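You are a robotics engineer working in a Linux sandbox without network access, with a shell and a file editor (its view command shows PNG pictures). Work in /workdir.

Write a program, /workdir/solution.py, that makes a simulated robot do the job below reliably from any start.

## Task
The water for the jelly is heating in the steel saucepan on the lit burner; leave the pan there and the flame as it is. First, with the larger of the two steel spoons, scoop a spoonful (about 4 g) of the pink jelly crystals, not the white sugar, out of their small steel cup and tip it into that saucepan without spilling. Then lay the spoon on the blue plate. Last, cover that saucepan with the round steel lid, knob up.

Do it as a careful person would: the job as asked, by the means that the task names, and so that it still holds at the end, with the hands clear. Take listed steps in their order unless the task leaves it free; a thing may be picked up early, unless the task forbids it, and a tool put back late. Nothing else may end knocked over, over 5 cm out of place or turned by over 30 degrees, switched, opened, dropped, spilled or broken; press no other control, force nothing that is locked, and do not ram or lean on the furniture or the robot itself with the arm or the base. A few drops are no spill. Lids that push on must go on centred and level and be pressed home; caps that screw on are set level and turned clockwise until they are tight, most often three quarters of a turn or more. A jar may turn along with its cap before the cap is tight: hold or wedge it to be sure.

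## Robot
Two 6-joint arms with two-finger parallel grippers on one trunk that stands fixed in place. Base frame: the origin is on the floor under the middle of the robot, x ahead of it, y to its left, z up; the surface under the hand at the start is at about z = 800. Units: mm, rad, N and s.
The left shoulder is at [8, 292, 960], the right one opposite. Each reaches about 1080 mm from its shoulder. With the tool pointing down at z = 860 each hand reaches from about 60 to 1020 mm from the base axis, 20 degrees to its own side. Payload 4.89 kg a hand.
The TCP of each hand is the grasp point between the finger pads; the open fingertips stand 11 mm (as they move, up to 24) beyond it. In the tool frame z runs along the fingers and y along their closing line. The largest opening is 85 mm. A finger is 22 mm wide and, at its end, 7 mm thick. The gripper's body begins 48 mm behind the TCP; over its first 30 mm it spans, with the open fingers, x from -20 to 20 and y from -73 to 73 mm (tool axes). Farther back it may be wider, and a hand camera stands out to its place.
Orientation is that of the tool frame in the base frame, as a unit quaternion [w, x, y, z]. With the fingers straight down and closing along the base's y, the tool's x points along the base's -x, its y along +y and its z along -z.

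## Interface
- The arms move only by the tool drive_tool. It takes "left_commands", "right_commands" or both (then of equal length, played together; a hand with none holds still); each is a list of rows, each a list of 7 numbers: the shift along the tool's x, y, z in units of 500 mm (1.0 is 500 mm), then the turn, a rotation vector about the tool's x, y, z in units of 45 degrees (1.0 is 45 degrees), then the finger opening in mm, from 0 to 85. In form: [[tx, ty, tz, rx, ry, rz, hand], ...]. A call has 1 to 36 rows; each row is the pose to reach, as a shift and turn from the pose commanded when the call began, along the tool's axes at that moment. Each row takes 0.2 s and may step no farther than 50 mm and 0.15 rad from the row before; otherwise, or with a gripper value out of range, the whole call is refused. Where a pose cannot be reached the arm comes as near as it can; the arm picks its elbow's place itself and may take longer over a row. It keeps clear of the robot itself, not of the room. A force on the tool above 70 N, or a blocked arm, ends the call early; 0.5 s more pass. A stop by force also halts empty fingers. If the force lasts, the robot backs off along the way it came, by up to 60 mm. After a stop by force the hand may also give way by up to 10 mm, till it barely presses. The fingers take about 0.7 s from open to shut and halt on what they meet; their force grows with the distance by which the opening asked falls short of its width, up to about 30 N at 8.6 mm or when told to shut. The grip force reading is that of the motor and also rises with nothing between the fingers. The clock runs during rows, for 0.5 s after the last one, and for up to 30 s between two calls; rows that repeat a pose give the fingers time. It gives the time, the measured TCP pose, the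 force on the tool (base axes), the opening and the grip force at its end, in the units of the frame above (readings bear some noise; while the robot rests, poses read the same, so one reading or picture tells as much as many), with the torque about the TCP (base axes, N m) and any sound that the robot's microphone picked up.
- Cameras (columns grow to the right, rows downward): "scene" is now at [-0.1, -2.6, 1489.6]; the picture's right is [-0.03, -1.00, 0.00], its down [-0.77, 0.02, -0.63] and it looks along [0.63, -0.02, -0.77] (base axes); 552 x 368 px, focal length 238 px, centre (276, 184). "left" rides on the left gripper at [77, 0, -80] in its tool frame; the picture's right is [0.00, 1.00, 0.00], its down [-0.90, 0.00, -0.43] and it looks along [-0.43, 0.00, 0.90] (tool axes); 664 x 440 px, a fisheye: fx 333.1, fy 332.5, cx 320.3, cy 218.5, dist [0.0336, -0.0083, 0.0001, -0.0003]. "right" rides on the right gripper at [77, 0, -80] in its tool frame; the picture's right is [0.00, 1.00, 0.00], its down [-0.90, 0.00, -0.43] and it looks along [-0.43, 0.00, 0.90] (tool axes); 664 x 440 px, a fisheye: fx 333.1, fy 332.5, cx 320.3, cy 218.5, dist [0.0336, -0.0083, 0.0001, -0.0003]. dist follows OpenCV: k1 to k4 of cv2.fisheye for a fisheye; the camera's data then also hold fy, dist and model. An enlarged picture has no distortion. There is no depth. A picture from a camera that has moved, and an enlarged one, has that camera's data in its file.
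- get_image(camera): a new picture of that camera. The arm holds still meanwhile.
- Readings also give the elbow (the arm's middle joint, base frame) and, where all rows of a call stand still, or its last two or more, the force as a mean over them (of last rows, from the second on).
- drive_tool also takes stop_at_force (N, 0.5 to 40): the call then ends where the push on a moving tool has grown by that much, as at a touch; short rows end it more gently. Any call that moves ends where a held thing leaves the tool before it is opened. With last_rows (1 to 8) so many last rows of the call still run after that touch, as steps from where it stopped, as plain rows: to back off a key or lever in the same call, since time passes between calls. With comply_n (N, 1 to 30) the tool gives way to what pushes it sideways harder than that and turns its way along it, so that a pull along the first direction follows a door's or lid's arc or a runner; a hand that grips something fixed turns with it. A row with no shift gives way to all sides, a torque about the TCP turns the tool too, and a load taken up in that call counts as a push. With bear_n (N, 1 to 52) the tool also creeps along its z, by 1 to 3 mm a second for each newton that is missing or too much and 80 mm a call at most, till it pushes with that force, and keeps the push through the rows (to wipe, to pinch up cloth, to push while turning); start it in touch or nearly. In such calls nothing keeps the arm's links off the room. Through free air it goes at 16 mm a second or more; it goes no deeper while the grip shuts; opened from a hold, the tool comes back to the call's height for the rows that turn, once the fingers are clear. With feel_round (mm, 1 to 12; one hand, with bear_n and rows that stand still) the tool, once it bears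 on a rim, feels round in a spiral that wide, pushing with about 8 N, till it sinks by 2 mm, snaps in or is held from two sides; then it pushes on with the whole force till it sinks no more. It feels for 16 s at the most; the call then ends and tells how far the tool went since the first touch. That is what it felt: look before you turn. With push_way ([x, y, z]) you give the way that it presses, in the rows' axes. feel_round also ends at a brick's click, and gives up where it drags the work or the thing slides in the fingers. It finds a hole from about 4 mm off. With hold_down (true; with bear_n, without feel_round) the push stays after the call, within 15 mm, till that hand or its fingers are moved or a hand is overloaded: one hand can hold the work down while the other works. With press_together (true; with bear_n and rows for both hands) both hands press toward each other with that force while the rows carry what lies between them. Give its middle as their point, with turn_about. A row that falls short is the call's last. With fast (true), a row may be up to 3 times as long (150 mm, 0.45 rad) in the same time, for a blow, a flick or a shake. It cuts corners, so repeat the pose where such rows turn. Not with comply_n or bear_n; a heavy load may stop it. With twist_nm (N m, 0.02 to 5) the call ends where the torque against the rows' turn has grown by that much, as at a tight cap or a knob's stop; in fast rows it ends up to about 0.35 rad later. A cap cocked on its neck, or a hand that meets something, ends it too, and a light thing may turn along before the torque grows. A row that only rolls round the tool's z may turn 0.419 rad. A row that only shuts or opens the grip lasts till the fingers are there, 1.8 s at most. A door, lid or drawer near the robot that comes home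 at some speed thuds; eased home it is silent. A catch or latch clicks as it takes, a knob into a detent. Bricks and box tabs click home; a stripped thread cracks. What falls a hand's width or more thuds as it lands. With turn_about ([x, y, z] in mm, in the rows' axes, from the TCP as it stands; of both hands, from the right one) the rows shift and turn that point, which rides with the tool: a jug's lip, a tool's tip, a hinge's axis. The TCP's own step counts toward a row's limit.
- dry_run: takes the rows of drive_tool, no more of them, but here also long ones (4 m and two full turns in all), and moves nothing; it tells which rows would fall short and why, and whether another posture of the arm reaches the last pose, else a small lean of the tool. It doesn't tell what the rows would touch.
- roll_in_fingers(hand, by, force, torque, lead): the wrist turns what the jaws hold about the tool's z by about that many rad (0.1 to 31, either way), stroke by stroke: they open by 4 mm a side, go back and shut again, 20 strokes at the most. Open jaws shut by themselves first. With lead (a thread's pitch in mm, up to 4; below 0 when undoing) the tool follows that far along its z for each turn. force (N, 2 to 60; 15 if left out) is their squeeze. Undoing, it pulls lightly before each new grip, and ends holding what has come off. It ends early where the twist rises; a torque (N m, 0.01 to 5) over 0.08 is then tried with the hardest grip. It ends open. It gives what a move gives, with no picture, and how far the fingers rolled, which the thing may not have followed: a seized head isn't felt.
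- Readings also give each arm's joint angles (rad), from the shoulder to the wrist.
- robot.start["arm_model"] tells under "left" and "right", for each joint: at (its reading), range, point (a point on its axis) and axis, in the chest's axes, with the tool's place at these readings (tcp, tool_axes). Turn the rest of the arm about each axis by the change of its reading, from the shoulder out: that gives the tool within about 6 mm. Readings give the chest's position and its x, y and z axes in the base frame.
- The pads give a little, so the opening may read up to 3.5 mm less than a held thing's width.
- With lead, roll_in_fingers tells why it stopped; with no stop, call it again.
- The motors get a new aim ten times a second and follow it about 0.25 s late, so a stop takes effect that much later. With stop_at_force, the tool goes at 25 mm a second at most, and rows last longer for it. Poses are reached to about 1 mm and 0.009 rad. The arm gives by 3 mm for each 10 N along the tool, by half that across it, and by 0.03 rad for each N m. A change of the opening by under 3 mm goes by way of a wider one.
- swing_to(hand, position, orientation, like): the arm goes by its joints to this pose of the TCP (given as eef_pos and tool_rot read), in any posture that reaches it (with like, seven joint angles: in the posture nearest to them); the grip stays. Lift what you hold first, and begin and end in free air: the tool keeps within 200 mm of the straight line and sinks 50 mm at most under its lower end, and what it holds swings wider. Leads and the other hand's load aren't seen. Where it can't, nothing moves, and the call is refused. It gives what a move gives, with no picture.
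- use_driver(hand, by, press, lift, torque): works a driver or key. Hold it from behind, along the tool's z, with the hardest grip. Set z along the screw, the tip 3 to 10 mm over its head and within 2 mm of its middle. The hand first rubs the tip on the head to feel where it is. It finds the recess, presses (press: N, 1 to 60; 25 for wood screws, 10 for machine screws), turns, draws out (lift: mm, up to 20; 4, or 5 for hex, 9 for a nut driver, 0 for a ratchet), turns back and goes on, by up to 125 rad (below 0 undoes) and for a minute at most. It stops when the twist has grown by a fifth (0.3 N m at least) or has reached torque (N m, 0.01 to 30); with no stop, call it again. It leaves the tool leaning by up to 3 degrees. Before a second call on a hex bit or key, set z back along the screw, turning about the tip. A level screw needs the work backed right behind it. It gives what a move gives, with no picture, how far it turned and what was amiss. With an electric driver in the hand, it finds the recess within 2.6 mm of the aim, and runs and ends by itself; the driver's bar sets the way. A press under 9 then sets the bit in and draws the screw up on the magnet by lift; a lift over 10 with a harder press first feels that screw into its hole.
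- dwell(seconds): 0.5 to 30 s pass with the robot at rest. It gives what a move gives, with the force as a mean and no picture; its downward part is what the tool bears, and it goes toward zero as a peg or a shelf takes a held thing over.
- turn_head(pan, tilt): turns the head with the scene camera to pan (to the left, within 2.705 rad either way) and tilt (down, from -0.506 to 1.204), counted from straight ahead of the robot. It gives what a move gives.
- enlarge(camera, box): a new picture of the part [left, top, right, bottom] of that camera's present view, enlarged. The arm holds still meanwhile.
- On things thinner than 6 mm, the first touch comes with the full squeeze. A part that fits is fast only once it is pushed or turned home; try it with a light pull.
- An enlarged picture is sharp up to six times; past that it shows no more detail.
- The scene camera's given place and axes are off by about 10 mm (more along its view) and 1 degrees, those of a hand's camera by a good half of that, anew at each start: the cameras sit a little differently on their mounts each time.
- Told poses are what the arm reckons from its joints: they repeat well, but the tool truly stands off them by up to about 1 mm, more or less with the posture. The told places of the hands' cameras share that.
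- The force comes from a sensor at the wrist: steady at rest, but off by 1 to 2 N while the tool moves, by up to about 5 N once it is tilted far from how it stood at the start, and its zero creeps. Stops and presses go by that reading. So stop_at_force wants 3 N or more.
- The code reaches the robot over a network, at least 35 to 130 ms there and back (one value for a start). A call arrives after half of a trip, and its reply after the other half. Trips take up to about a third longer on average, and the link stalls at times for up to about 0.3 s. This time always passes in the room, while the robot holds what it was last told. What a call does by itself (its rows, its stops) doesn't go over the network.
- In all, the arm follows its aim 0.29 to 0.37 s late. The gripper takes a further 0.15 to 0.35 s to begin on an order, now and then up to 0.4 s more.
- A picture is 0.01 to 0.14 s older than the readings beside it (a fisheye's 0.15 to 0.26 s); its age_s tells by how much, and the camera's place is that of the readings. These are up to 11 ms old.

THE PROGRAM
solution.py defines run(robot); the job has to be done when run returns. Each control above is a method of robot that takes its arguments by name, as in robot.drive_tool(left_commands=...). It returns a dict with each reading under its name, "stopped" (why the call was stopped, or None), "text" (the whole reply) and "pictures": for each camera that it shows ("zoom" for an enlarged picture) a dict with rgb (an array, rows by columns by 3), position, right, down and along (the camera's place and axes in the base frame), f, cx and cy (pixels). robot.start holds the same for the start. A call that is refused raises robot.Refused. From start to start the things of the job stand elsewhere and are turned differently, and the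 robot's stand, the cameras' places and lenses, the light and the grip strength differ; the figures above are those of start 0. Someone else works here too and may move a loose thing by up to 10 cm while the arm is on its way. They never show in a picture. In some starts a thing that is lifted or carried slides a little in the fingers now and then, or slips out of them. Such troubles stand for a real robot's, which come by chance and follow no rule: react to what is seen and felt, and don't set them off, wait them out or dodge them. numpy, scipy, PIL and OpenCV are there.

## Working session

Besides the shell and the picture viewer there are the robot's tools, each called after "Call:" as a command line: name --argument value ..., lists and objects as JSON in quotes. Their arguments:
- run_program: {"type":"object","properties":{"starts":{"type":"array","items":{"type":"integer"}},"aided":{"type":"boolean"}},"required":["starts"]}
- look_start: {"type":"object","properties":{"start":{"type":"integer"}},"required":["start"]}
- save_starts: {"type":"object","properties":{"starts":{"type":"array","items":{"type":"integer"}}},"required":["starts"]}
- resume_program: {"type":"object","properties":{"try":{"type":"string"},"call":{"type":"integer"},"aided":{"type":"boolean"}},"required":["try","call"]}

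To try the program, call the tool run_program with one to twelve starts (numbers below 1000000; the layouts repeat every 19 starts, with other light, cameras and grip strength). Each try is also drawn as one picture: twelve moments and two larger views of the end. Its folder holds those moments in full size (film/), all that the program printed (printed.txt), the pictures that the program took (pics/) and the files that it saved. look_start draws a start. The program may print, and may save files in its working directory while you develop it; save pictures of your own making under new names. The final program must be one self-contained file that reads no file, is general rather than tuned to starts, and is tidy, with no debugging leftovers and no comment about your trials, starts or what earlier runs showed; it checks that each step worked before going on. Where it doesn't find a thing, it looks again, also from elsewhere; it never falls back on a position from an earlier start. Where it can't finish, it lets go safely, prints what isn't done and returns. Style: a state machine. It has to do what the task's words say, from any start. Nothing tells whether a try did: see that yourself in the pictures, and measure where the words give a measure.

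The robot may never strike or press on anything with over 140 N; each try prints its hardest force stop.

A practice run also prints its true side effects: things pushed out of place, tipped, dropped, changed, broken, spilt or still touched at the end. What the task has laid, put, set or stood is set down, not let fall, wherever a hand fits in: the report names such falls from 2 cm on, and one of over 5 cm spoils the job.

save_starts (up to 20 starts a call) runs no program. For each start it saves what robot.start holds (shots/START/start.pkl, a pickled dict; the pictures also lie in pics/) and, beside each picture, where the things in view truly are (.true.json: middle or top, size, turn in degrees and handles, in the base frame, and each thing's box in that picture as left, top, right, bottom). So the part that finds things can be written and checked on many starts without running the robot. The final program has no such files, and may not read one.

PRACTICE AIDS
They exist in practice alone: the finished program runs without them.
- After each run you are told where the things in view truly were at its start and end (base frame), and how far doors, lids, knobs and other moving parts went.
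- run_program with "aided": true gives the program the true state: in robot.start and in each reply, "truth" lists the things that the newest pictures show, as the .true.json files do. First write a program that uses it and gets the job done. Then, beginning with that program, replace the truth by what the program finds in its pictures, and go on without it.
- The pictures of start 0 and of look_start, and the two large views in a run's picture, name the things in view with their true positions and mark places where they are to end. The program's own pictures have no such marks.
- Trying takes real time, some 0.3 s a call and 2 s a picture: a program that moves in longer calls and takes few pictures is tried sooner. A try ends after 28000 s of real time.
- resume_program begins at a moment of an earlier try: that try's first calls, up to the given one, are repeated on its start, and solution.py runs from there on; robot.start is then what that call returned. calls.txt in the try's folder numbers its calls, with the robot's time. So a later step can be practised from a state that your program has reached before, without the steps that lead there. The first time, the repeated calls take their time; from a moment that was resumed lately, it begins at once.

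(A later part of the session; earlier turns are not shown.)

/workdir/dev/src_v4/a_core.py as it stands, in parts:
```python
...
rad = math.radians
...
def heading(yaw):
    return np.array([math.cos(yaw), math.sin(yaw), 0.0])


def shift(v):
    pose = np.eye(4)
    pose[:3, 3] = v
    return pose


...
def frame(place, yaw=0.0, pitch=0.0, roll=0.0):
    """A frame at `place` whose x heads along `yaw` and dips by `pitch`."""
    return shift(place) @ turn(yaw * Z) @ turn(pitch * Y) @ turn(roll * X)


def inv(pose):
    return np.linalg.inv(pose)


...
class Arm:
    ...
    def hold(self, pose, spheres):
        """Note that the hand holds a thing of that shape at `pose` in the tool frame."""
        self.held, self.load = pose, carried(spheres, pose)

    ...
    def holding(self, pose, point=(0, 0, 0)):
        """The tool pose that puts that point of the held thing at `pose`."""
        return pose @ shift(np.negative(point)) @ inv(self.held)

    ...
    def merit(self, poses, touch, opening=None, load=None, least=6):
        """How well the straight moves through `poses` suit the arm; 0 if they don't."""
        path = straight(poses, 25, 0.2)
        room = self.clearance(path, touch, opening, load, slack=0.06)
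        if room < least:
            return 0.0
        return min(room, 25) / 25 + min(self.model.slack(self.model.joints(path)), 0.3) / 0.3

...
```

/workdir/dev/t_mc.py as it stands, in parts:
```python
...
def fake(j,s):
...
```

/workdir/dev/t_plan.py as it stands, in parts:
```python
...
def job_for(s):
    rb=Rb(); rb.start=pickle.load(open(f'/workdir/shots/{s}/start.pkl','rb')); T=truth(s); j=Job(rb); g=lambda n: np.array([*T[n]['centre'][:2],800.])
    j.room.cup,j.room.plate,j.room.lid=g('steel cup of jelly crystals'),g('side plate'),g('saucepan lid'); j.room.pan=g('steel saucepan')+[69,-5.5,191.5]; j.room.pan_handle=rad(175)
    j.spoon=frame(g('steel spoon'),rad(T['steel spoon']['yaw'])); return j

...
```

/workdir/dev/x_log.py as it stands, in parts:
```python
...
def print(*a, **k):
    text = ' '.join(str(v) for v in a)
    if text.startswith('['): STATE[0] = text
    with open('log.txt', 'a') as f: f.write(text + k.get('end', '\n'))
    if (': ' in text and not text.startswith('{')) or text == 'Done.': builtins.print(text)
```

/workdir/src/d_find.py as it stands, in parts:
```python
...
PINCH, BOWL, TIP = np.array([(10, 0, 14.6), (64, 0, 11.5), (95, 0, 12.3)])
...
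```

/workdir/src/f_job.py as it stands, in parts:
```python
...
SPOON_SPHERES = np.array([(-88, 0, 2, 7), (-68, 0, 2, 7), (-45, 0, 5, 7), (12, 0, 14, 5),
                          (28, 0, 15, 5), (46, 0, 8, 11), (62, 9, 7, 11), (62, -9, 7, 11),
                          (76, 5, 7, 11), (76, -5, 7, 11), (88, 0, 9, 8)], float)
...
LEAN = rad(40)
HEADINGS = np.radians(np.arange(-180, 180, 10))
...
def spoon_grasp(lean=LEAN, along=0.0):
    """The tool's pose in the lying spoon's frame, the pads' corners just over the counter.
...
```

```bash
cd /workdir/dev; cat > t_tr2.py <<'EOF'
from t_mc import *
FAM={'roll':[((0,75,0,0),(0,38,4,0),(0,24,22,30),(0,18,35,70),(0,18,35,108)),BOWL],
'tip':[((25,70,0,0),(18,28,12,0),(5,10,45,0),(0,4,80,0)),TIP],
'mix':[((25,70,0,0),(18,28,12,0),(5,10,42,25),(0,6,62,65)),TIP],
'mix2':[((25,70,0,0),(18,28,12,0),(8,12,35,35),(8,8,48,85)),TIP]}
for px,py in ((915,0),(915,50),(865,0),(815,-50),(815,50)):
  j=job_for(1); fake(j,1); a=j.right; a.opening=0; j.room.pan=np.array([px,py,991.5])
  for name,(P,pt) in FAM.items():
    out=[]
    for roll,pitch in ((0,0),(8,0),(-8,0),(0,15)):
      a.hold(inv(spoon_grasp(LEAN,-10))@frame(PINCH,0,rad(pitch),rad(roll))@shift(-PINCH),SPOON_SPHERES)
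      po=[(a.merit([a.holding(frame(j.room.pan+h*Z+ah*heading(y),y,rad(d),sd*rad(r)),pt) for ah,h,d,r in P],("pan",)),y,sd) for y in HEADINGS for sd in ((1,-1) if name!='tip' else (1,))]
      out.append(' '.join(f'{np.degrees(y):.0f}{"+-"[sd<0]}' for m,y,sd in po if m>1.2) if roll==pitch==0 else str(sum(m>1.2 for m,_,_ in po)))
    print(px,py,name,' | '.join(out))
EOF
python3 t_tr2.py
```

```text
915 0 roll 80- | 3 | 3 | 4
915 0 tip  | 0 | 0 | 0
915 0 mix -30+ -20+ 70- 80- | 5 | 5 | 10
915 0 mix2 -30+ -20+ -10+ 0+ 30- 40- 50- 60- 70- 80- | 10 | 11 | 11
915 50 roll 0+ 10+ 80- | 2 | 2 | 4
915 50 tip  | 0 | 0 | 0
915 50 mix  | 2 | 2 | 7
915 50 mix2 -20+ -10+ 0+ 10+ 40- 50- 60- 70- | 8 | 8 | 10
865 0 roll 10+ 80- 90- | 3 | 5 | 6
865 0 tip  | 0 | 0 | 0
865 0 mix -40+ -30+ -20+ -10+ 0+ 10+ 40- 50- 60- 70- 80- 90- | 12 | 11 | 13
865 0 mix2 -40+ -30+ -20+ -10+ 0+ 10+ 30- 40- 50- 60- 70- 80- 90- | 12 | 12 | 13
815 -50 roll 80- 90- 100- | 5 | 6 | 7
815 -50 tip  | 1 | 1 | 0
815 -50 mix -60+ -50+ -40+ -30+ -20+ -10+ 0+ 30- 40- 50- 60- 70- 80- 90- 100- 110- | 15 | 16 | 15
815 -50 mix2 -60+ -50+ -40+ -30+ -20+ -10+ 0+ 30- 40- 50- 60- 70- 80- 90- 100- 110- | 15 | 16 | 15
815 50 roll 0+ 10+ 80- 90- 100- | 5 | 4 | 7
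815 50 tip  | 0 | 0 | 0
815 50 mix -40+ -30+ -20+ -10+ 0+ 10+ 40- 50- 60- 70- 80- 90- 100- | 14 | 12 | 13
815 50 mix2 -40+ -30+ -20+ -10+ 0+ 10+ 40- 50- 60- 70- 80- 90- 100- | 14 | 13 | 13
```

```bash
cd /workdir && wc -l src/*.py && cat dev/build.sh && cat src/a_core.py
```

```text
  396 src/a_core.py
   86 src/b_camera.py
  103 src/c_rims.py
  222 src/d_find.py
   23 src/e_load.py
  625 src/f_job.py
 1455 total
#!/bin/bash
cd /workdir; cat src/*.py "$@" > solution.py; python3 -m py_compile solution.py && wc -l solution.py
"""Scoop jelly crystals into the saucepan, lay the spoon on the plate, put the lid on.

The right hand works the spoon and the left hand the lid.  All places come from the
hand cameras, which are calibrated on the way.  Units: mm, rad, g.  Poses are 4 x 4
matrices in the base frame.
"""
import itertools
import math
from collections import Counter, namedtuple

import cv2
import numpy as np
from scipy.optimize import least_squares
from scipy.spatial.distance import cdist
from scipy.spatial.transform import Rotation

X, Y, Z = np.eye(3)
rad = math.radians

COUNTER = 800.0
CUP_RADIUS, CUP_HEIGHT = 42.1, 41.5
PLATE_RADIUS, PLATE_HEIGHT = 100.6, 19.5
LID_RADIUS, LID_EDGE, LID_HEIGHT, LID_SEAT = 78.5, 4.7, 33.0, 2.0
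PAN_RADIUS, PAN_RIM = 72.0, 991.5


class Trouble(Exception):
    """A step did not work out; the state machine decides how to go on."""


# ---------------------------------------------------------------- geometry

def unit(v):
    v = np.asarray(v, float)
    return v / np.linalg.norm(v, axis=-1, keepdims=True)


def wrap(angle):
    return (angle + math.pi) % (2 * math.pi) - math.pi


def heading(yaw):
    return np.array([math.cos(yaw), math.sin(yaw), 0.0])


def shift(v):
    pose = np.eye(4)
    pose[:3, 3] = v
    return pose


def turn(v):
    pose = np.eye(4)
    pose[:3, :3] = Rotation.from_rotvec(v).as_matrix()
    return pose


def frame(place, yaw=0.0, pitch=0.0, roll=0.0):
    """A frame at `place` whose x heads along `yaw` and dips by `pitch`."""
    return shift(place) @ turn(yaw * Z) @ turn(pitch * Y) @ turn(roll * X)


def inv(pose):
    return np.linalg.inv(pose)


def moved(pose, points):
    return np.asarray(points, float) @ pose[:3, :3].T + pose[:3, 3]


def rotvec(pose):
    return Rotation.from_matrix(pose[..., :3, :3]).as_rotvec()


def yaw_of(pose):
    return math.atan2(pose[1, 0], pose[0, 0])


def gap(a, b):
    """Distance and angle between two poses."""
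    return np.linalg.norm(a[:3, 3] - b[:3, 3]), np.linalg.norm(rotvec(inv(a) @ b))


def straight(poses, step=35.0, angle=0.12):
    """Straight moves through `poses`, cut into short steps; the first pose is kept."""
    path = [poses[0]]
    for a, b in zip(poses, poses[1:]):
        way, spin = b[:3, 3] - a[:3, 3], rotvec(inv(a) @ b)
        n = math.ceil(max(np.linalg.norm(way) / step, np.linalg.norm(spin) / angle) - 1e-6)
        path += [shift(way * k / n) @ a @ turn(spin * k / n) for k in range(1, n + 1)]


def leaning_tool(lean):
    """Tool axes for a grasp from above and behind, the camera over the thing's +x side."""
    return turn(-lean * Y) @ turn(math.pi * X)


# ---------------------------------------------------------------- arm model

class Kinematics:
    """One arm in its elbow-up posture.  The left arm is the right one's mirror image."""

    def __init__(self, start, side):
        model = start["arm_model"][side]
        point, tcp = np.array(model["point"]), np.array(model["tcp"])
        self.mirror = np.diag([1.0, -1.0 if side == "left" else 1.0, 1.0, 1.0])
        self.base = (point[0] + start["chest position"]) @ self.mirror[:3, :3]
        across = np.array(model["axis"][1])
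        self.upper = np.linalg.norm(np.cross(point[3] - point[1], across))
        self.fore = np.linalg.norm(np.cross(point[4] - point[3], across))
        self.offset = abs((point[5] - point[0]) @ across)
        self.link = abs((point[6] - point[5]) @ model["axis"][5])
        self.hand = abs((tcp - point[5]) @ model["axis"][6])
        self.limits = np.delete(np.array(model["range"]), 2, axis=0)

    def joints(self, poses):
        """Joint angles for each pose; NaN where it is out of reach."""
        poses = self.mirror @ np.reshape(poses, (-1, 4, 4)) @ self.mirror
        x, z = poses[:, :3, 0], poses[:, :3, 2]
        wrist = poses[:, :3, 3] - self.hand * z - self.base
        with np.errstate(invalid="ignore", divide="ignore"):
            pan = (np.arctan2(wrist[:, 1], wrist[:, 0])
                   - np.arcsin(self.offset / np.hypot(wrist[:, 0], wrist[:, 1])))
            out = np.stack([np.cos(pan), np.sin(pan), 0 * pan], axis=1)
            across = np.cross(Z, out)
            link = unit(np.cross(z, across))
            end = wrist - self.link * link
            a, b = (end * out).sum(1), end[:, 2]
            elbow = np.arccos((a * a + b * b - self.upper ** 2 - self.fore ** 2)
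                              / (2 * self.upper * self.fore))
            lift = np.arctan2(a, b) - np.arctan2(self.fore * np.sin(elbow),
                                                 self.upper + self.fore * np.cos(elbow))
            bend = lift + elbow + math.pi / 2 - np.arctan2((link * out).sum(1), link[:, 2])
            middle = self.limits[3].mean()
            swing = np.arccos((z * across).sum(1))
            spin = np.arctan2((np.cross(x, link) * z).sum(1), -(link * x).sum(1))
            return np.stack([pan, lift, elbow, wrap(bend - middle) + middle, swing, spin], axis=1)

    def chain(self, joints):
        """Tool poses, and the elbow, the forearm's end and the two wrist centres."""
        pan, lift, elbow, bend, swing, spin = np.reshape(joints, (-1, 6)).T[:, :, None]
        out = np.cos(pan) * X + np.sin(pan) * Y
        across = np.cross(Z, out)

        def leaning(angle):
            return np.sin(angle) * out + np.cos(angle) * Z

        knee = self.base + self.upper * leaning(lift)
        end = knee + self.fore * leaning(lift + elbow)
        link = leaning(lift + elbow + math.pi / 2 - bend)
        inner = end + self.offset * across
        wrist = inner + self.link * link
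        z = np.cos(swing) * across + np.sin(swing) * np.cross(across, link)
        x = -np.cos(spin) * link - np.sin(spin) * np.cross(z, link)
        poses = np.tile(np.eye(4), (len(z), 1, 1))
        poses[:, :3] = np.stack([x, np.cross(z, x), z, wrist + self.hand * z], axis=2)
        points = np.stack([knee, end, inner, wrist], axis=1) @ self.mirror[:3, :3]
        return self.mirror @ poses @ self.mirror, points

    def slack(self, joints):
        """The least angle left to a joint's stop, a stretched or folded elbow or a straight wrist."""
        if np.isnan(joints).any() or np.abs(np.diff(joints, axis=0)).max(initial=0) > 1.0:
            return -1.0
        return min((joints - self.limits[:, 0]).min(), (self.limits[:, 1] - joints).min(),
                   joints[:, 2].min() - 0.2, 2.65 - joints[:, 2].max(),
                   np.sin(joints[:, 4]).min() - 0.25)


def hand_spheres(opening):
    """The hand as spheres (x, y, z, radius) in the tool frame; the pads' twelve come first."""
    half = opening / 2
    tip = math.sqrt(57.5 ** 2 - (half - 5.5) ** 2) - 33
    finger = ((7, half + 3.5, tip - 4, 4.2), (6, half + 5, tip - 16, 6), (5, half + 5, tip - 29, 7),
              (10, half + 8, tip - 44, 10), (2, half + 22, tip - 51, 12),
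              (2, half / 2 + 37, tip / 2 - 61, 15), (0, 52, -72, 22))
    body = [(0, 0, -80, 32), (0, 0, -115, 44), (0, 0, -155, 42), (0, 0, -195, 42),
            (0, 0, -255, 52), (83, 0, -103, 25), (55, 0, -120, 13), (-40, 0, -105, 29)]
    return np.array([(i * x, k * y, z, r) for x, y, z, r in finger
                     for i in (-1, 1) for k in (-1, 1)] + body)


def carried(spheres, pose):
    return np.c_[moved(pose, spheres[:, :3]), spheres[:, 3]]


def box_distance(points, low, high):
    excess = np.maximum(np.subtract(low, points), points - high)
    return np.linalg.norm(np.maximum(excess, 0), axis=-1) + np.minimum(excess.max(-1), 0)


def post_distance(points, centre, radius, top):
    side = np.linalg.norm(points[..., :2] - centre[:2], axis=-1) - radius
    up = points[..., 2] - top
    return np.hypot(np.maximum(side, 0), np.maximum(up, 0)) + np.minimum(np.maximum(side, up), 0)


def rod_distance(points, a, b):
    t = np.clip(((points - a) * (b - a)).sum(-1) / ((b - a) ** 2).sum(-1), 0, 1)
    return np.linalg.norm(points - a - t[..., None] * (b - a), axis=-1)


class Room:
    """What has been found so far, and the space that the arms must keep out of."""

    def __init__(self):
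        self.cup = self.plate = self.lid = self.pan = None
        self.pan_handle = math.pi
        self.arms = {}

    def distance(self, points, ignore=()):
        far = 1e4
        parts = {"counter": points[..., 2] - COUNTER,
                 "stand": box_distance(points, (-far, -150, 0), (110, 150, 1650))}
        for name, radius, height in (("cup", CUP_RADIUS, CUP_HEIGHT + 1),
                                     ("plate", PLATE_RADIUS, PLATE_HEIGHT + 1)):
            centre = getattr(self, name)
            if centre is not None:
                parts[name] = post_distance(points, centre, radius, centre[2] + height)
        if self.lid is not None:
            parts["lid"] = np.minimum(post_distance(points, self.lid, LID_RADIUS, self.lid[2] + 12),
                                      post_distance(points, self.lid, 16, self.lid[2] + LID_HEIGHT))
        if self.pan is None:
            parts["stove"] = box_distance(points, (600, -far, 0), (far, far, 1040))
        else:
            x, y, rim = self.pan
            along = heading(self.pan_handle)
            parts["pan"] = post_distance(points, self.pan, PAN_RADIUS + 2, rim + 2)
            parts["handle"] = rod_distance(points, self.pan + 88 * along - 8 * Z,
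                                           self.pan + 202 * along + 24 * Z) - 17
            parts["stove"] = np.minimum.reduce([
                box_distance(points, (x - 172, y - 540, 0), (far, y + 165, COUNTER + 92)),
                box_distance(points, (x - 120, y - 470, 0), (far, y + 115, COUNTER + 115)),
                *(box_distance(points, (x - 205, y + knob - 24, COUNTER + 32),
                               (far, y + knob + 24, COUNTER + 80)) for knob in (3, -352))])
            parts["clutter"] = np.minimum.reduce([
                post_distance(points, self.pan + (-121, 315, 0), 92, COUNTER + 60),
                box_distance(points, (x - 215, y + 400, 0), (far, far, COUNTER + 45)),
                box_distance(points, (x - 40, y + 160, 0), (far, far, COUNTER + 130)),
                box_distance(points, (x + 40, y + 400, 0), (far, far, COUNTER + 260)),
                x + 185 - points[..., 0]])
        return np.minimum.reduce([d for name, d in parts.items() if name not in ignore])


class Arm:
    """One arm: its readings, checked paths and moves."""

    def __init__(self, robot, side, room):
        self.robot, self.side, self.room = robot, side, room
        self.model = Kinematics(robot.start, side)
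        self.opening = 85.0
        self.let_go()
        self.read(robot.start)

    def hold(self, pose, spheres):
        """Note that the hand holds a thing of that shape at `pose` in the tool frame."""
        self.held, self.load = pose, carried(spheres, pose)

    def let_go(self):
        self.held, self.load = None, np.zeros((0, 4))

    def check_hold(self):
        if self.width < 1:
            self.let_go()
            raise Trouble(f"{self.side} arm: the fingers are empty")

    def holding(self, pose, point=(0, 0, 0)):
        """The tool pose that puts that point of the held thing at `pose`."""
        return pose @ shift(np.negative(point)) @ inv(self.held)

    def read(self, reply):
        w, x, y, z = reply[self.side + "_tool_rot"]
        self.pose = shift(reply[self.side + "_eef_pos"])
        self.pose[:3, :3] = Rotation.from_quat([x, y, z, w]).as_matrix()
        self.width = reply[self.side + "_gripper_width"]
        self.force = np.array(reply[self.side + "_contact_force"])  # DEBUG
        joints = np.delete(reply[self.side + "_joint angles"], 2)
        self.room.arms[self.side] = self.body(joints, hand_spheres(self.width))[0]

    def body(self, joints, spheres):
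        """For each posture, the arm's seven spheres and then these, given in the tool frame."""
        poses, points = self.model.chain(joints)
        knee, end, inner, wrist = np.moveaxis(points, 1, 0)
        links = np.stack([knee, (2 * knee + end) / 3, (knee + 2 * end) / 3, end,
                          (end + inner) / 2, inner, (inner + wrist) / 2], axis=1)
        hand = np.einsum("nij,kj->nki", poses[:, :3, :3], spheres[:, :3]) + poses[:, None, :3, 3]
        radii = np.r_[75, 55, 50, 60, 50, 62, 45, spheres[:, 3]]
        return np.dstack([np.concatenate([links, hand], axis=1), np.tile(radii, (len(poses), 1))])

    def clearance(self, path, touch=(), opening=None, load=None, slack=0.02):
        """The least gap to the room along `path`; the pads and the load may `touch` things."""
        joints = self.model.joints(path)
        if self.model.slack(joints) < slack:
            return -math.inf
        load = self.load if load is None else load
        hand = hand_spheres(self.opening if opening is None else opening)
        body = self.body(joints, np.vstack([load, hand]))
        centres, radii = body[..., :3], body[0, :, 3]
        gaps = self.room.distance(centres)
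        tips = slice(7, 7 + len(load) + 12)
        gaps[:, tips] = self.room.distance(centres[:, tips], touch)
        forearm = rod_distance(centres[:, 7:], centres[:, :1], centres[:, 3:4]) - 45
        other = self.room.arms["left" if self.side == "right" else "right"]
        between = cdist(centres.reshape(-1, 3), other[:, :3]) - other[:, 3] - 15
        gaps[:, 7:] = np.minimum(gaps[:, 7:], forearm)
        return (np.minimum(gaps, between.min(1).reshape(gaps.shape)) - radii).min()

    def merit(self, poses, touch, opening=None, load=None, least=6):
        """How well the straight moves through `poses` suit the arm; 0 if they don't."""
        path = straight(poses, 25, 0.2)
        room = self.clearance(path, touch, opening, load, slack=0.06)
        if room < least:
            return 0.0
        return min(room, 25) / 25 + min(self.model.slack(self.model.joints(path)), 0.3) / 0.3

    def follow(self, path, opening=None, **options):
        """Drive from the present pose through `path` and settle.  Returns why it stopped."""
        if opening is not None:
            self.opening = opening
        todo = [*path[1:], path[-1], path[-1]]
        while todo:
            base, rows = inv(self.pose), []
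            while todo and len(rows) < 36:
                step = base @ todo[0]
                if rows and np.linalg.norm(rotvec(step)) > 2.8:
                    break
                rows.append([*(step[:3, 3] / 500).tolist(), *(rotvec(step) / rad(45)).tolist(),
                             float(self.opening)])
                aim = todo.pop(0)
            reply = self.robot.drive_tool(**{self.side + "_commands": rows}, **options)
            self.read(reply)
            if "left the tool" in (reply["stopped"] or ""):
                self.let_go()
                raise Trouble(f"{self.side} arm: what it held has slipped out")
            if reply["stopped"]:
                return reply["stopped"]
            distance, angle = gap(self.pose, aim)
            if distance > 6 or angle > 0.05:
                return "the arm fell short"
        return None

    def move(self, *poses, step=35.0, angle=0.12, opening=None):
        """Straight moves that must not be stopped."""
        self.run(straight([self.pose, *poses], step, angle), opening)

    def run(self, path, opening=None):
        stopped = self.follow(path, opening)
        if stopped:
            raise Trouble(f"{self.side} arm: {stopped}")

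    def feel(self, pose, force, step=4.0):
        """A slow straight move that ends at a touch.  Tells whether it did."""
        return self.follow(straight([self.pose, pose], step, 0.05), stop_at_force=force) is not None

    def grip(self, opening):
        self.opening = opening
        self.read(self.robot.drive_tool(**{self.side + "_commands": [[0.0] * 6 + [opening]] * 2}))

    def by_joints(self, a, b):
        """The path from pose a to pose b on which every joint turns evenly."""
        ends = self.model.joints([a, b])
        if np.isnan(ends).any():
            return None
        fine = self.model.chain(np.linspace(ends[0], ends[1], 400))[0]
        effort = np.maximum(np.linalg.norm(np.diff(fine[:, :3, 3], axis=0), axis=1) / 40,
                            np.linalg.norm(rotvec(inv(fine[:-1]) @ fine[1:]), axis=1) / 0.125)
        effort = np.r_[0, np.cumsum(effort)]
        marks = np.linspace(0, effort[-1], max(2, math.ceil(effort[-1]) + 1))
        return fine[np.minimum(np.searchsorted(effort, marks), len(fine) - 1)]

    def route(self, goal, opening=None):
        """A clear path to `goal`, over the top of things if need be; None if there is none."""
        start = self.pose
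        there = self.clearance(goal, opening=opening)
        if there < 0:
            return None
        needed = min(26, there, self.clearance(start, opening=opening, slack=-0.05)) - 1
        for *backs, height in itertools.product((0, 120), (0, 120), (0, 920, 980, 1050, 1120, 1200)):
            a, b = (shift(max(0, height - pose[2, 3]) * Z - back * X) @ pose
                    for pose, back in zip((start, goal), backs))
            middle = self.by_joints(a, b)
            if middle is not None:
                path = np.concatenate([straight([start, a])[:-1], middle, straight([b, goal])[1:]])
                if self.clearance(path, opening=opening, slack=-0.05) >= needed:
                    return path
        return None

    def travel(self, *goals, opening=None):
        """Go to the first of `goals` to which there is a clear way."""
        if opening is not None:
            self.opening = opening
        for goal in goals:
            path = self.route(goal)
            if path is not None:
                return self.run(path)
        raise Trouble(f"{self.side} arm: no clear way")
```

```bash
cd /workdir && sed -n 1,420p src/f_job.py
```

```text
# ---------------------------------------------------------------- the job

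POUR, LAY, COVER = "tip the crystals into the pan", "lay the spoon on the plate", "cover the pan"
WANTED_GRAMS = 4.0

# The spoon and the lid as spheres (x, y, z, radius) in their own frames.
SPOON_SPHERES = np.array([(-88, 0, 2, 7), (-68, 0, 2, 7), (-45, 0, 5, 7), (12, 0, 14, 5),
                          (28, 0, 15, 5), (46, 0, 8, 11), (62, 9, 7, 11), (62, -9, 7, 11),
                          (76, 5, 7, 11), (76, -5, 7, 11), (88, 0, 9, 8)], float)
LID_SPHERES = np.array([(*(70 * heading(a)[:2]), 6, 10) for a in np.radians(range(0, 360, 20))])
LEAN = rad(40)
HEADINGS = np.radians(np.arange(-180, 180, 10))

# The scoop: the tip's place ahead of the cup's middle, its height, and the spoon's dip.
SCOOP = ((-5, 52, 55), (-5, 29, 55), (-2, 15, 52), (9, 8, 44), (21, 8, 40), (25, 14, 40),
         (25, 36, 40), (12, 42, 40))

LEAST_SCORE = {"cup": 0.35, "plate": 0.3, "lid": 0.5, "spoon": 0.55}

Pinch = namedtuple("Pinch", "merit opening way_out")


def spoon_grasp(lean=LEAN, along=0.0):
    """The tool's pose in the lying spoon's frame, the pads' corners just over the counter.

    The neck is the best place: it has no taper and lies high, near the balance point.
    """
    pads_end = (PINCH[0] + 4 + along + 7 * math.sin(lean), 0, 1 + 11 * abs(math.sin(lean)))
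    return shift(pads_end) @ leaning_tool(lean) @ shift(-24 * Z)


def lid_grasp():
    """The tool's pose in the lid's frame, the knob's head between the pads."""
    return shift(KNOB) @ leaning_tool(LEAN) @ shift((1.5, 0, -13))


def plumb(x, y, z):
    return frame((x, y, z)) @ turn(math.pi * Y)


class Job:
    """The state machine: each state is a method that returns the next one."""

    def __init__(self, robot):
        self.robot, self.room = robot, Room()
        self.right, self.left = (Arm(robot, side, self.room) for side in ("right", "left"))
        self.cameras = {arm: Camera(robot, arm) for arm in (self.right, self.left)}
        self.todo = [POUR, LAY, COVER]
        self.overview = self.spoon = self.spot = self.grasp = self.bowl_picture = None
        self.scoop_yaw = self.pour_way = None
        self.aside, self.depth, self.shed_dip = 0.0, 0.0, 49.0
        self.loaded = self.weighed = False
        self.visits, self.failures = Counter(), Counter()

    def work(self):
        state = self.survey
        while state is not None:
            self.visits[state] += 1
            if self.visits[state] > 24:
                state = self.give_up
            try:
                print(f"[{state.__name__}]", end=" ")  # DEBUG
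                state = state()
            except (Trouble, self.robot.Refused) as trouble:
                print(f"{state.__name__}: {trouble}")
                self.failures[state] += 1
                if state == self.give_up:
                    break
                state = self.recover if self.failures[state] < 6 else self.give_up
        print("Not done: " + "; ".join(self.todo) if self.todo else "Done.")

    def resume(self):
        """Go on with the first thing that is not done."""
        if LAY in self.todo:
            self.park(self.left)
            if not self.cameras[self.right].calibrated:
                return self.calibrate_right
            if self.right.held is None:
                return self.take_spoon
            return self.go_to_cup if POUR in self.todo else self.lay_spoon
        self.park(self.right)
        if COVER in self.todo:
            return self.take_lid if self.cameras[self.left].calibrated else self.calibrate_left
        self.park(self.left)
        return None

    # ---- looking

    def park(self, arm):
        side = 1 if arm is self.left else -1
        arm.travel(*(plumb(x, side * y, 1250) for x, y in ((340, 600), (380, 500), (450, 500))))

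    def look(self, arm, target, distance, yaws=(0, 30, -30, 60, -60), slant=6, above=12):
        """Aim the arm's camera at `target` from the first of these sides that it can get to."""
        camera = self.cameras[arm]
        arm.travel(*(camera.aimed(target, distance + farther, rad(yaw), rad(slant + more), rad(above))
                     for more, farther in ((0, 0), (15, 0), (-15, 0), (15, 80), (30, 80))
                     for yaw in yaws))
        return camera

    def measure(self, camera, name, centre, reach):
        """The middle of the cup's, plate's, lid's or pan's rim, expected near `centre`."""
        radius = {"cup": CUP_RADIUS, "plate": PLATE_RADIUS, "lid": LID_RADIUS, "pan": PAN_RADIUS}[name]
        picture = camera.close_up(centre, radius + reach + 10)
        image = picture.blueness() if name == "plate" else picture.lightness()
        rays, share = trace_rim(picture, image, centre, radius, reach, 2.0, line=name == "pan")
        print("measure", name, round(share, 2), end=" ")  # DEBUG
        if share < 0.4:
            raise Trouble(f"the {name} is not where it was")
        found, misfit = fit_rim(picture, rays, centre, radius)
        print(found.round(1), (found - centre).round(1), round(misfit, 2))  # DEBUG
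        if misfit > 1.8:
            raise Trouble(f"the {name}'s rim does not show clearly")
        return found

    def measure_standing(self, camera, name, reach):
        rim = {"cup": CUP_HEIGHT, "plate": PLATE_HEIGHT, "lid": LID_EDGE}[name] * Z
        setattr(self.room, name, self.measure(camera, name, getattr(self.room, name) + rim, reach) - rim)

    def measure_pan(self, arm):
        side = 1 if arm is self.right else -1
        camera = self.look(arm, self.room.pan, 330, (side * 22, side * 10, side * 35), 32)
        self.room.pan = self.measure(camera, "pan", self.room.pan, 26)

    def overviews(self):
        """Maps of the counter from one place after another.  A hand that holds stays put."""
        if self.right.held is not None:
            x, y, _ = self.right.pose[:3, 3]
            yield Overview(self.cameras[self.right].take(), (230, y - 400), (840, y + 400))
        for count, (arm, x, y) in enumerate((
                (self.right, 480, -160), (self.left, 480, 330), (self.right, 600, -20),
                (self.left, 600, 450), (self.right, 420, -380), (self.left, 400, 100))):
            other = self.left if arm is self.right else self.right
            if arm.held is None:
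                if other.held is None and (count >= 2 or arm.route(plumb(x, y, 1260)) is None):
                    self.park(other)
                if arm.route(plumb(x, y, 1260)) is not None:
                    arm.travel(plumb(x, y, 1260))
                    view = Overview(self.cameras[arm].take(), (230, y - 560), (840, y + 560))
                    self.overview = view if count == 0 else self.overview
                    yield view

    def survey(self):
        """Find the loose things from above, from more places if need be."""
        wanted = ["cup", "plate", "lid"] + ["spoon"] * (LAY in self.todo)
        if self.right.held is not None:
            wanted = ["cup" if POUR in self.todo else "plate"]
        found = {name: (0.0, None) for name in wanted}
        for count, view in enumerate(self.overviews(), 1):
            for name in wanted:
                found[name] = max(found[name], getattr(view, name)(), key=lambda f: f[0])
            missing = [name for name in wanted if found[name][0] < LEAST_SCORE[name]]
            if not missing and count >= min(2, len(wanted)):
                break
        print({n: (round(f[0], 2), (f[1][:2, 3] if n == "spoon" else f[1][:2]).round()) for n, f in found.items()})  # DEBUG
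        for name, (score, place) in found.items():
            if score < LEAST_SCORE[name]:
                raise Trouble(f"the {name} is not to be seen")
            setattr(self if name == "spoon" else self.room, name, place)
        return self.find_pan if self.room.pan is None else self.resume

    def find_pan(self):
        """The pan is the one with the flame round it."""
        self.park(self.left)
        for y, yaw in ((0, 15), (-150, 0), (150, 30)):
            camera = self.look(self.right, np.array([860.0, y, 950]), 500, (yaw, 0), 40, 10)
            score, place = Overview(camera.take(), (600, y - 450), (1150, y + 450)).pan()
            print("pan", round(score, 2), place)  # DEBUG
            if score > 0.35:
                self.room.pan = place
                return self.resume
        raise Trouble("no pan on a lit burner is to be seen")

    def calibrate(self, arm, centre, radius, views):
        """Fit the camera's mount to views of one round edge; returns the edge's middle."""
        sights, arm.opening = [], 85.0
        for view in views:
            camera = self.look(arm, centre, *view)
            picture = camera.close_up(centre, radius + 32)
            rays, share = trace_rim(picture, picture.lightness(), centre, radius, 26, 5)
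            print("view", round(share, 2), end=" ")  # DEBUG
            if share < 0.5:
                raise Trouble("the thing looked at is not where it was")
            sights.append((picture, rays))
        centre, correction, misfit = fit_mount(camera.mount, camera.see_fingers(), sights, centre, radius)
        print("calibrated", centre.round(1), correction[:3, 3].round(1), round(misfit, 2))  # DEBUG
        if misfit > 0.9:
            raise Trouble("the views do not agree")
        camera.correction = correction
        return centre

    def calibrate_right(self):
        rim = CUP_HEIGHT * Z
        self.room.cup = self.calibrate(self.right, self.room.cup + rim, CUP_RADIUS, (
            (400, (30, 0), 15, 15), (210, (-60, -80, -40), 10, 10),
            (210, (120, 100, 140), 10, 10), (210, (30, 0, 60), 25, 20))) - rim
        self.measure_pan(self.right)
        self.cameras[self.right].calibrated = True
        return self.take_spoon

    def calibrate_left(self):
        rim = LID_EDGE * Z
        self.room.lid = self.calibrate(self.left, self.room.lid + rim, LID_RADIUS, (
            (420, (0, -30), 10, 15), (260, (90, 70, 110), 10, 12),
            (260, (-90, -70, -110), 10, 12), (260, (0, -30, 30), 35, 15))) - rim
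        self.measure_pan(self.left)
        self.cameras[self.left].calibrated = True
        return self.take_lid

    # ---- taking the spoon

    def see_lying_spoon(self, reach, first=-95.0, last=95.0):
        """Measure where the spoon lies by the part of it between these two places."""
        middle = moved(self.spoon, ((first + last) / 2, 0, 8))
        picture = self.cameras[self.right].close_up(middle, (last - first) / 2 + reach + 22)
        pose, share = fit_lying_spoon(picture, self.spoon, reach, spoon_outline(first, last))
        print("spoon", pose[:3, 3].round(1), np.degrees(rotvec(pose))[2].round(1), round(share, 2))  # DEBUG
        keep("lying", picture, self.right, pose)  # DEBUG
        if share < 0.68:
            raise Trouble("the spoon is not where it was")
        self.spoon = pose

    def plan_pinch(self, lying, grasp, least=1.5):
        """The clearest way to that grasp of the lying spoon and back up, or None."""
        arm, down, best = self.right, lying @ grasp, None
        load = carried(SPOON_SPHERES, inv(grasp))
        if arm.clearance(down, ("counter",), 15, slack=0.04) < least:
            return None
        for back in (0, 25, 50):
            way_out = [lying @ shift(step) @ grasp
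                       for step in ((0, 0, 0), (0, 0, 5), (-back, 0, 8), (-back, 0, 45))]
            leaving = arm.clearance(straight(way_out[1:], 12), ("counter",), 8, load)
            for opening in (24, 15):
                coming = arm.clearance(straight([way_out[-1], down], 12), ("counter",), opening)
                merit = min(coming, 8) + min(leaving, 8) - 0.02 * back + 0.05 * opening
                if coming >= least and leaving >= min(least, 0) - 4 and (not best or merit > best.merit):
                    best = Pinch(merit, opening, way_out)
        return best

    def can_pinch(self, lying, grasp, least):
        pinch = self.plan_pinch(lying, grasp, least)
        return pinch is not None and self.right.route(pinch.way_out[-1], pinch.opening) is not None

    def free_spots(self):
        """Bare patches of the counter where the spoon can be taken from behind, nearest first."""
        clutter, here = self.overview.clutter(), moved(self.spoon, SPOON_SPHERES[:, :3])
        for _, dx, dy, spin in sorted(
                (math.hypot(dx, dy) / 60 + abs(spin), dx, dy, spin) for spin in HEADINGS[::2]
                for dx in range(-150, 151, 25) for dy in range(-150, 151, 25)):
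            spot = frame((*(self.spoon[:2, 3] + (dx, dy)), COUNTER), yaw_of(self.spoon) + spin)
            there = moved(spot, SPOON_SPHERES[:, :3])
            elsewhere = rod_distance(there, here[0], here[-1]) > 55
            if (there[:, 0].min() > self.room.pan[0] - 480
                    and not (self.overview.at(clutter, there) & elsewhere).any()
                    and self.room.distance(np.vstack([there, there + 45 * Z]), ("counter",)).min() > 35
                    and self.right.merit([spot @ spoon_grasp()], ("counter",), 24, least=10) > 1
                    and self.can_pinch(spot, spoon_grasp(), 10)):
                yield spot

    def plan_pickup(self):
        """The grasp to take the spoon with and, if it won't do for scooping, where to lay it."""
        for along in (0, -10):
            if self.can_pinch(self.spoon, spoon_grasp(LEAN, along), 2.5):
                return spoon_grasp(LEAN, along), None
        spots = list(itertools.islice(self.free_spots(), 12))
        for along, spin, lean in itertools.product((0, -11, -23, -37, -51), (0, math.pi),
                                                   (25, 10, -5, 40, -20, -35)):
            grasp = spoon_grasp(rad(lean), along) @ turn(spin * Z)
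            if self.can_pinch(self.spoon, grasp, 2.5):
                for spot in spots:
                    if self.plan_pinch(spot, grasp, 8):
                        return grasp, spot
        raise Trouble("no room to grasp the spoon")

    def take_spoon(self):
        """Pinch the handle exactly between the pads: a push from one side would roll it."""
        arm = self.right
        camera = self.look(arm, moved(self.spoon, PINCH), 300)
        self.see_lying_spoon(20)
        if rod_distance(self.room.cup, *moved(self.spoon, SPOON_SPHERES[[0, -1], :3])) < 100:
            self.measure_standing(camera, "cup", 20)
        grasp, self.spot = self.plan_pickup()
        pinch, facing_bowl = self.plan_pinch(self.spoon, grasp), grasp[0, 0] > 0
        arm.travel(pinch.way_out[-1], opening=pinch.opening)
        for reach in (6, 3):
            self.see_lying_spoon(reach, *((-10, 95) if facing_bowl else (-95, 20)))
            down = self.spoon @ grasp @ shift(self.aside * Y)
            print("aside", (inv(arm.pose) @ down)[1, 3].round(2))  # DEBUG
            if reach == 6:
                arm.move(down @ inv(pinch.way_out[0]) @ pinch.way_out[-1])
            if arm.feel(down, 6):
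                print("touched", arm.pose[:3, 3] - down[:3, 3])  # DEBUG
                if gap(arm.pose, down)[0] > 4:
                    raise Trouble("something is in the fingers' way")
                arm.move(shift(Z) @ arm.pose)
        print("reached", (inv(arm.pose) @ down)[:3, 3].round(2))  # DEBUG
        arm.grip(0)
        print("gripped", np.degrees(math.asin(grasp[0, 2])).round(), facing_bowl, arm.width, arm.force)  # DEBUG
        if not 3 < arm.width < 15:
            arm.grip(pinch.opening)
            raise Trouble("the fingers missed the spoon")
        arm.hold(inv(grasp), SPOON_SPHERES)
        arm.taken_at, self.grasp = down, grasp
        arm.move(*(down @ inv(pinch.way_out[0]) @ pose for pose in pinch.way_out[1:]), step=15)
        arm.check_hold()
        if not (facing_bowl and self.see_spoon_in_hand()) or self.spot is not None:
            return self.relay_spoon
        if self.fit_to_scoop(min(6 + self.visits[self.take_spoon], 12), 8):
            return self.resume
        self.aside = np.clip(self.aside - 8 * rotvec(grasp @ arm.held)[0], -2, 2)
        return self.relay_spoon

    def see_spoon_in_hand(self):
        """Measure how the spoon sits in the fingers.  Tells whether that could be seen."""
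        arm = self.right
        arm.check_hold()
        before = arm.pose @ arm.held
        self.bowl_picture = self.cameras[arm].close_up(moved(before, (55, 0, 12)), 62)
        pose, share = fit_held_spoon(self.bowl_picture, before)
        e = self.grasp @ inv(arm.pose) @ pose  # DEBUG
        print("in hand", (moved(e, PINCH) - PINCH).round(1), np.degrees(rotvec(e)).round(), round(share, 2), arm.width)  # DEBUG
        keep("bowl", self.bowl_picture, arm, pose)  # DEBUG
        if share > 0.55:
            arm.hold(inv(arm.pose) @ pose, SPOON_SPHERES)
        return share > 0.55

    def fit_to_scoop(self, most_roll, most_slide):
        """Whether the spoon still sits in the fingers nearly as it was meant to."""
        slid = self.grasp @ self.right.held
        roll, pitch, _ = np.degrees(np.abs(rotvec(slid)))
        slide = np.linalg.norm(moved(slid, PINCH) - PINCH)
        return roll < most_roll and pitch < 12 and slide < most_slide

    def relay_spoon(self):
        """Lay the spoon down where it can be taken from behind."""
        spot = self.spoon if self.spot is None else self.spot
        self.set_down(self.right, self.right.holding(spot), 24)
        self.spoon, self.spot = spot, None
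        return self.take_spoon

    def set_down(self, arm, pose, opening):
        """Lower what the arm holds to about `pose` till it touches, let go and rise."""
        arm.travel(shift(45 * Z) @ pose)
        touched = arm.feel(shift(-10 * Z) @ pose, 4)
        print("set down", touched, (arm.pose - pose)[:3, 3].round(1), arm.force)  # DEBUG
        self.release(arm, opening)

    @staticmethod
    def release(arm, opening):
        arm.grip(opening)
        arm.let_go()
        arm.move(shift(15 * Z) @ arm.pose, shift(60 * Z) @ arm.pose, step=15)

    # ---- the spoonful

    def over_cup(self, yaw, ahead, height, dip, point=TIP):
        place = self.room.cup + ahead * heading(yaw) + height * Z
        return self.right.holding(frame(place, yaw, rad(dip)), point)

    def waiting_pose(self, yaw):
        return self.over_cup(yaw, -45, 75, 0, BOWL)

    def lowered_pose(self, yaw):
        return self.over_cup(yaw, 12, 50, 22)

    def scoop_poses(self, yaw):
        return [self.over_cup(yaw, ahead, height - self.depth * (height < 25), dip)
                for ahead, height, dip in SCOOP]

    def settle_poses(self, yaw):
        return [self.lowered_pose(yaw), *(self.over_cup(yaw, 0, height, dip, BOWL)
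                                          for height, dip in ((62, 0), (76, -17), (76, 0)))]

    def pour_poses(self, yaw, side):
        return [self.right.holding(frame(self.room.pan + height * Z, yaw, rad(dip), side * rad(roll)), BOWL)
                for height, dip, roll in ((75, 0, 0), (38, 4, 0), (24, 22, 30), (18, 35, 70),
                                          (18, 35, 108))]

    def carry_path(self, start, goal):
        """A clear path for the level, loaded spoon; None if there is none."""
        for back in (0, 60, 120):
            aside = shift(-back * X) @ start
            top = shift((goal[2, 3] - start[2, 3]) * Z) @ aside
            path = straight([start, shift(15 * Z) @ aside, top, goal], 22, 0.06)
            if self.right.clearance(path, ("cup",)) > 10:
                return path
        return None

    def plan_transfer(self):
        """The headings for scooping and pouring, and the way to roll, with most room to spare."""
        arm = self.right
        scoops = [(arm.merit([self.waiting_pose(yaw), self.lowered_pose(yaw), *self.scoop_poses(yaw),
                              *self.settle_poses(yaw)], ("cup", "counter")), yaw) for yaw in HEADINGS]
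        pours = [(arm.merit(self.pour_poses(yaw, side), ("pan",)), yaw, side)
                 for yaw in HEADINGS for side in (1, -1)]
        pairs = sorted(((a + b - 0.2 * abs(wrap(scoop - pour)), scoop, pour, side)
                        for a, scoop in scoops if a for b, pour, side in pours if b), reverse=True)
        for _, scoop, pour, side in pairs[:80]:
            if self.carry_path(self.settle_poses(scoop)[-1], self.pour_poses(pour, side)[0]) is not None:
                return scoop, (pour, side)
        raise Trouble("no way from the cup to the pan")

    def go_to_cup(self):
        """Bring the level spoon to the cup and see exactly where that stands."""
        self.scoop_yaw, self.pour_way = self.plan_transfer()
        self.right.travel(self.waiting_pose(self.scoop_yaw))
        self.measure_standing(self.cameras[self.right], "cup", 20)
        if self.see_spoon_in_hand() and self.fit_to_scoop(14, 10) or self.loaded:
            return self.scoop
        self.spot = next(self.free_spots(), None)
        return self.relay_spoon

    def scoop(self):
        """Draw the bowl through the crystals."""
        arm, yaw = self.right, self.scoop_yaw
        arm.move(self.lowered_pose(yaw), self.scoop_poses(yaw)[0], step=12, angle=0.09)
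        self.measure_standing(self.cameras[arm], "cup", 6)
        self.see_spoon_in_hand()
```

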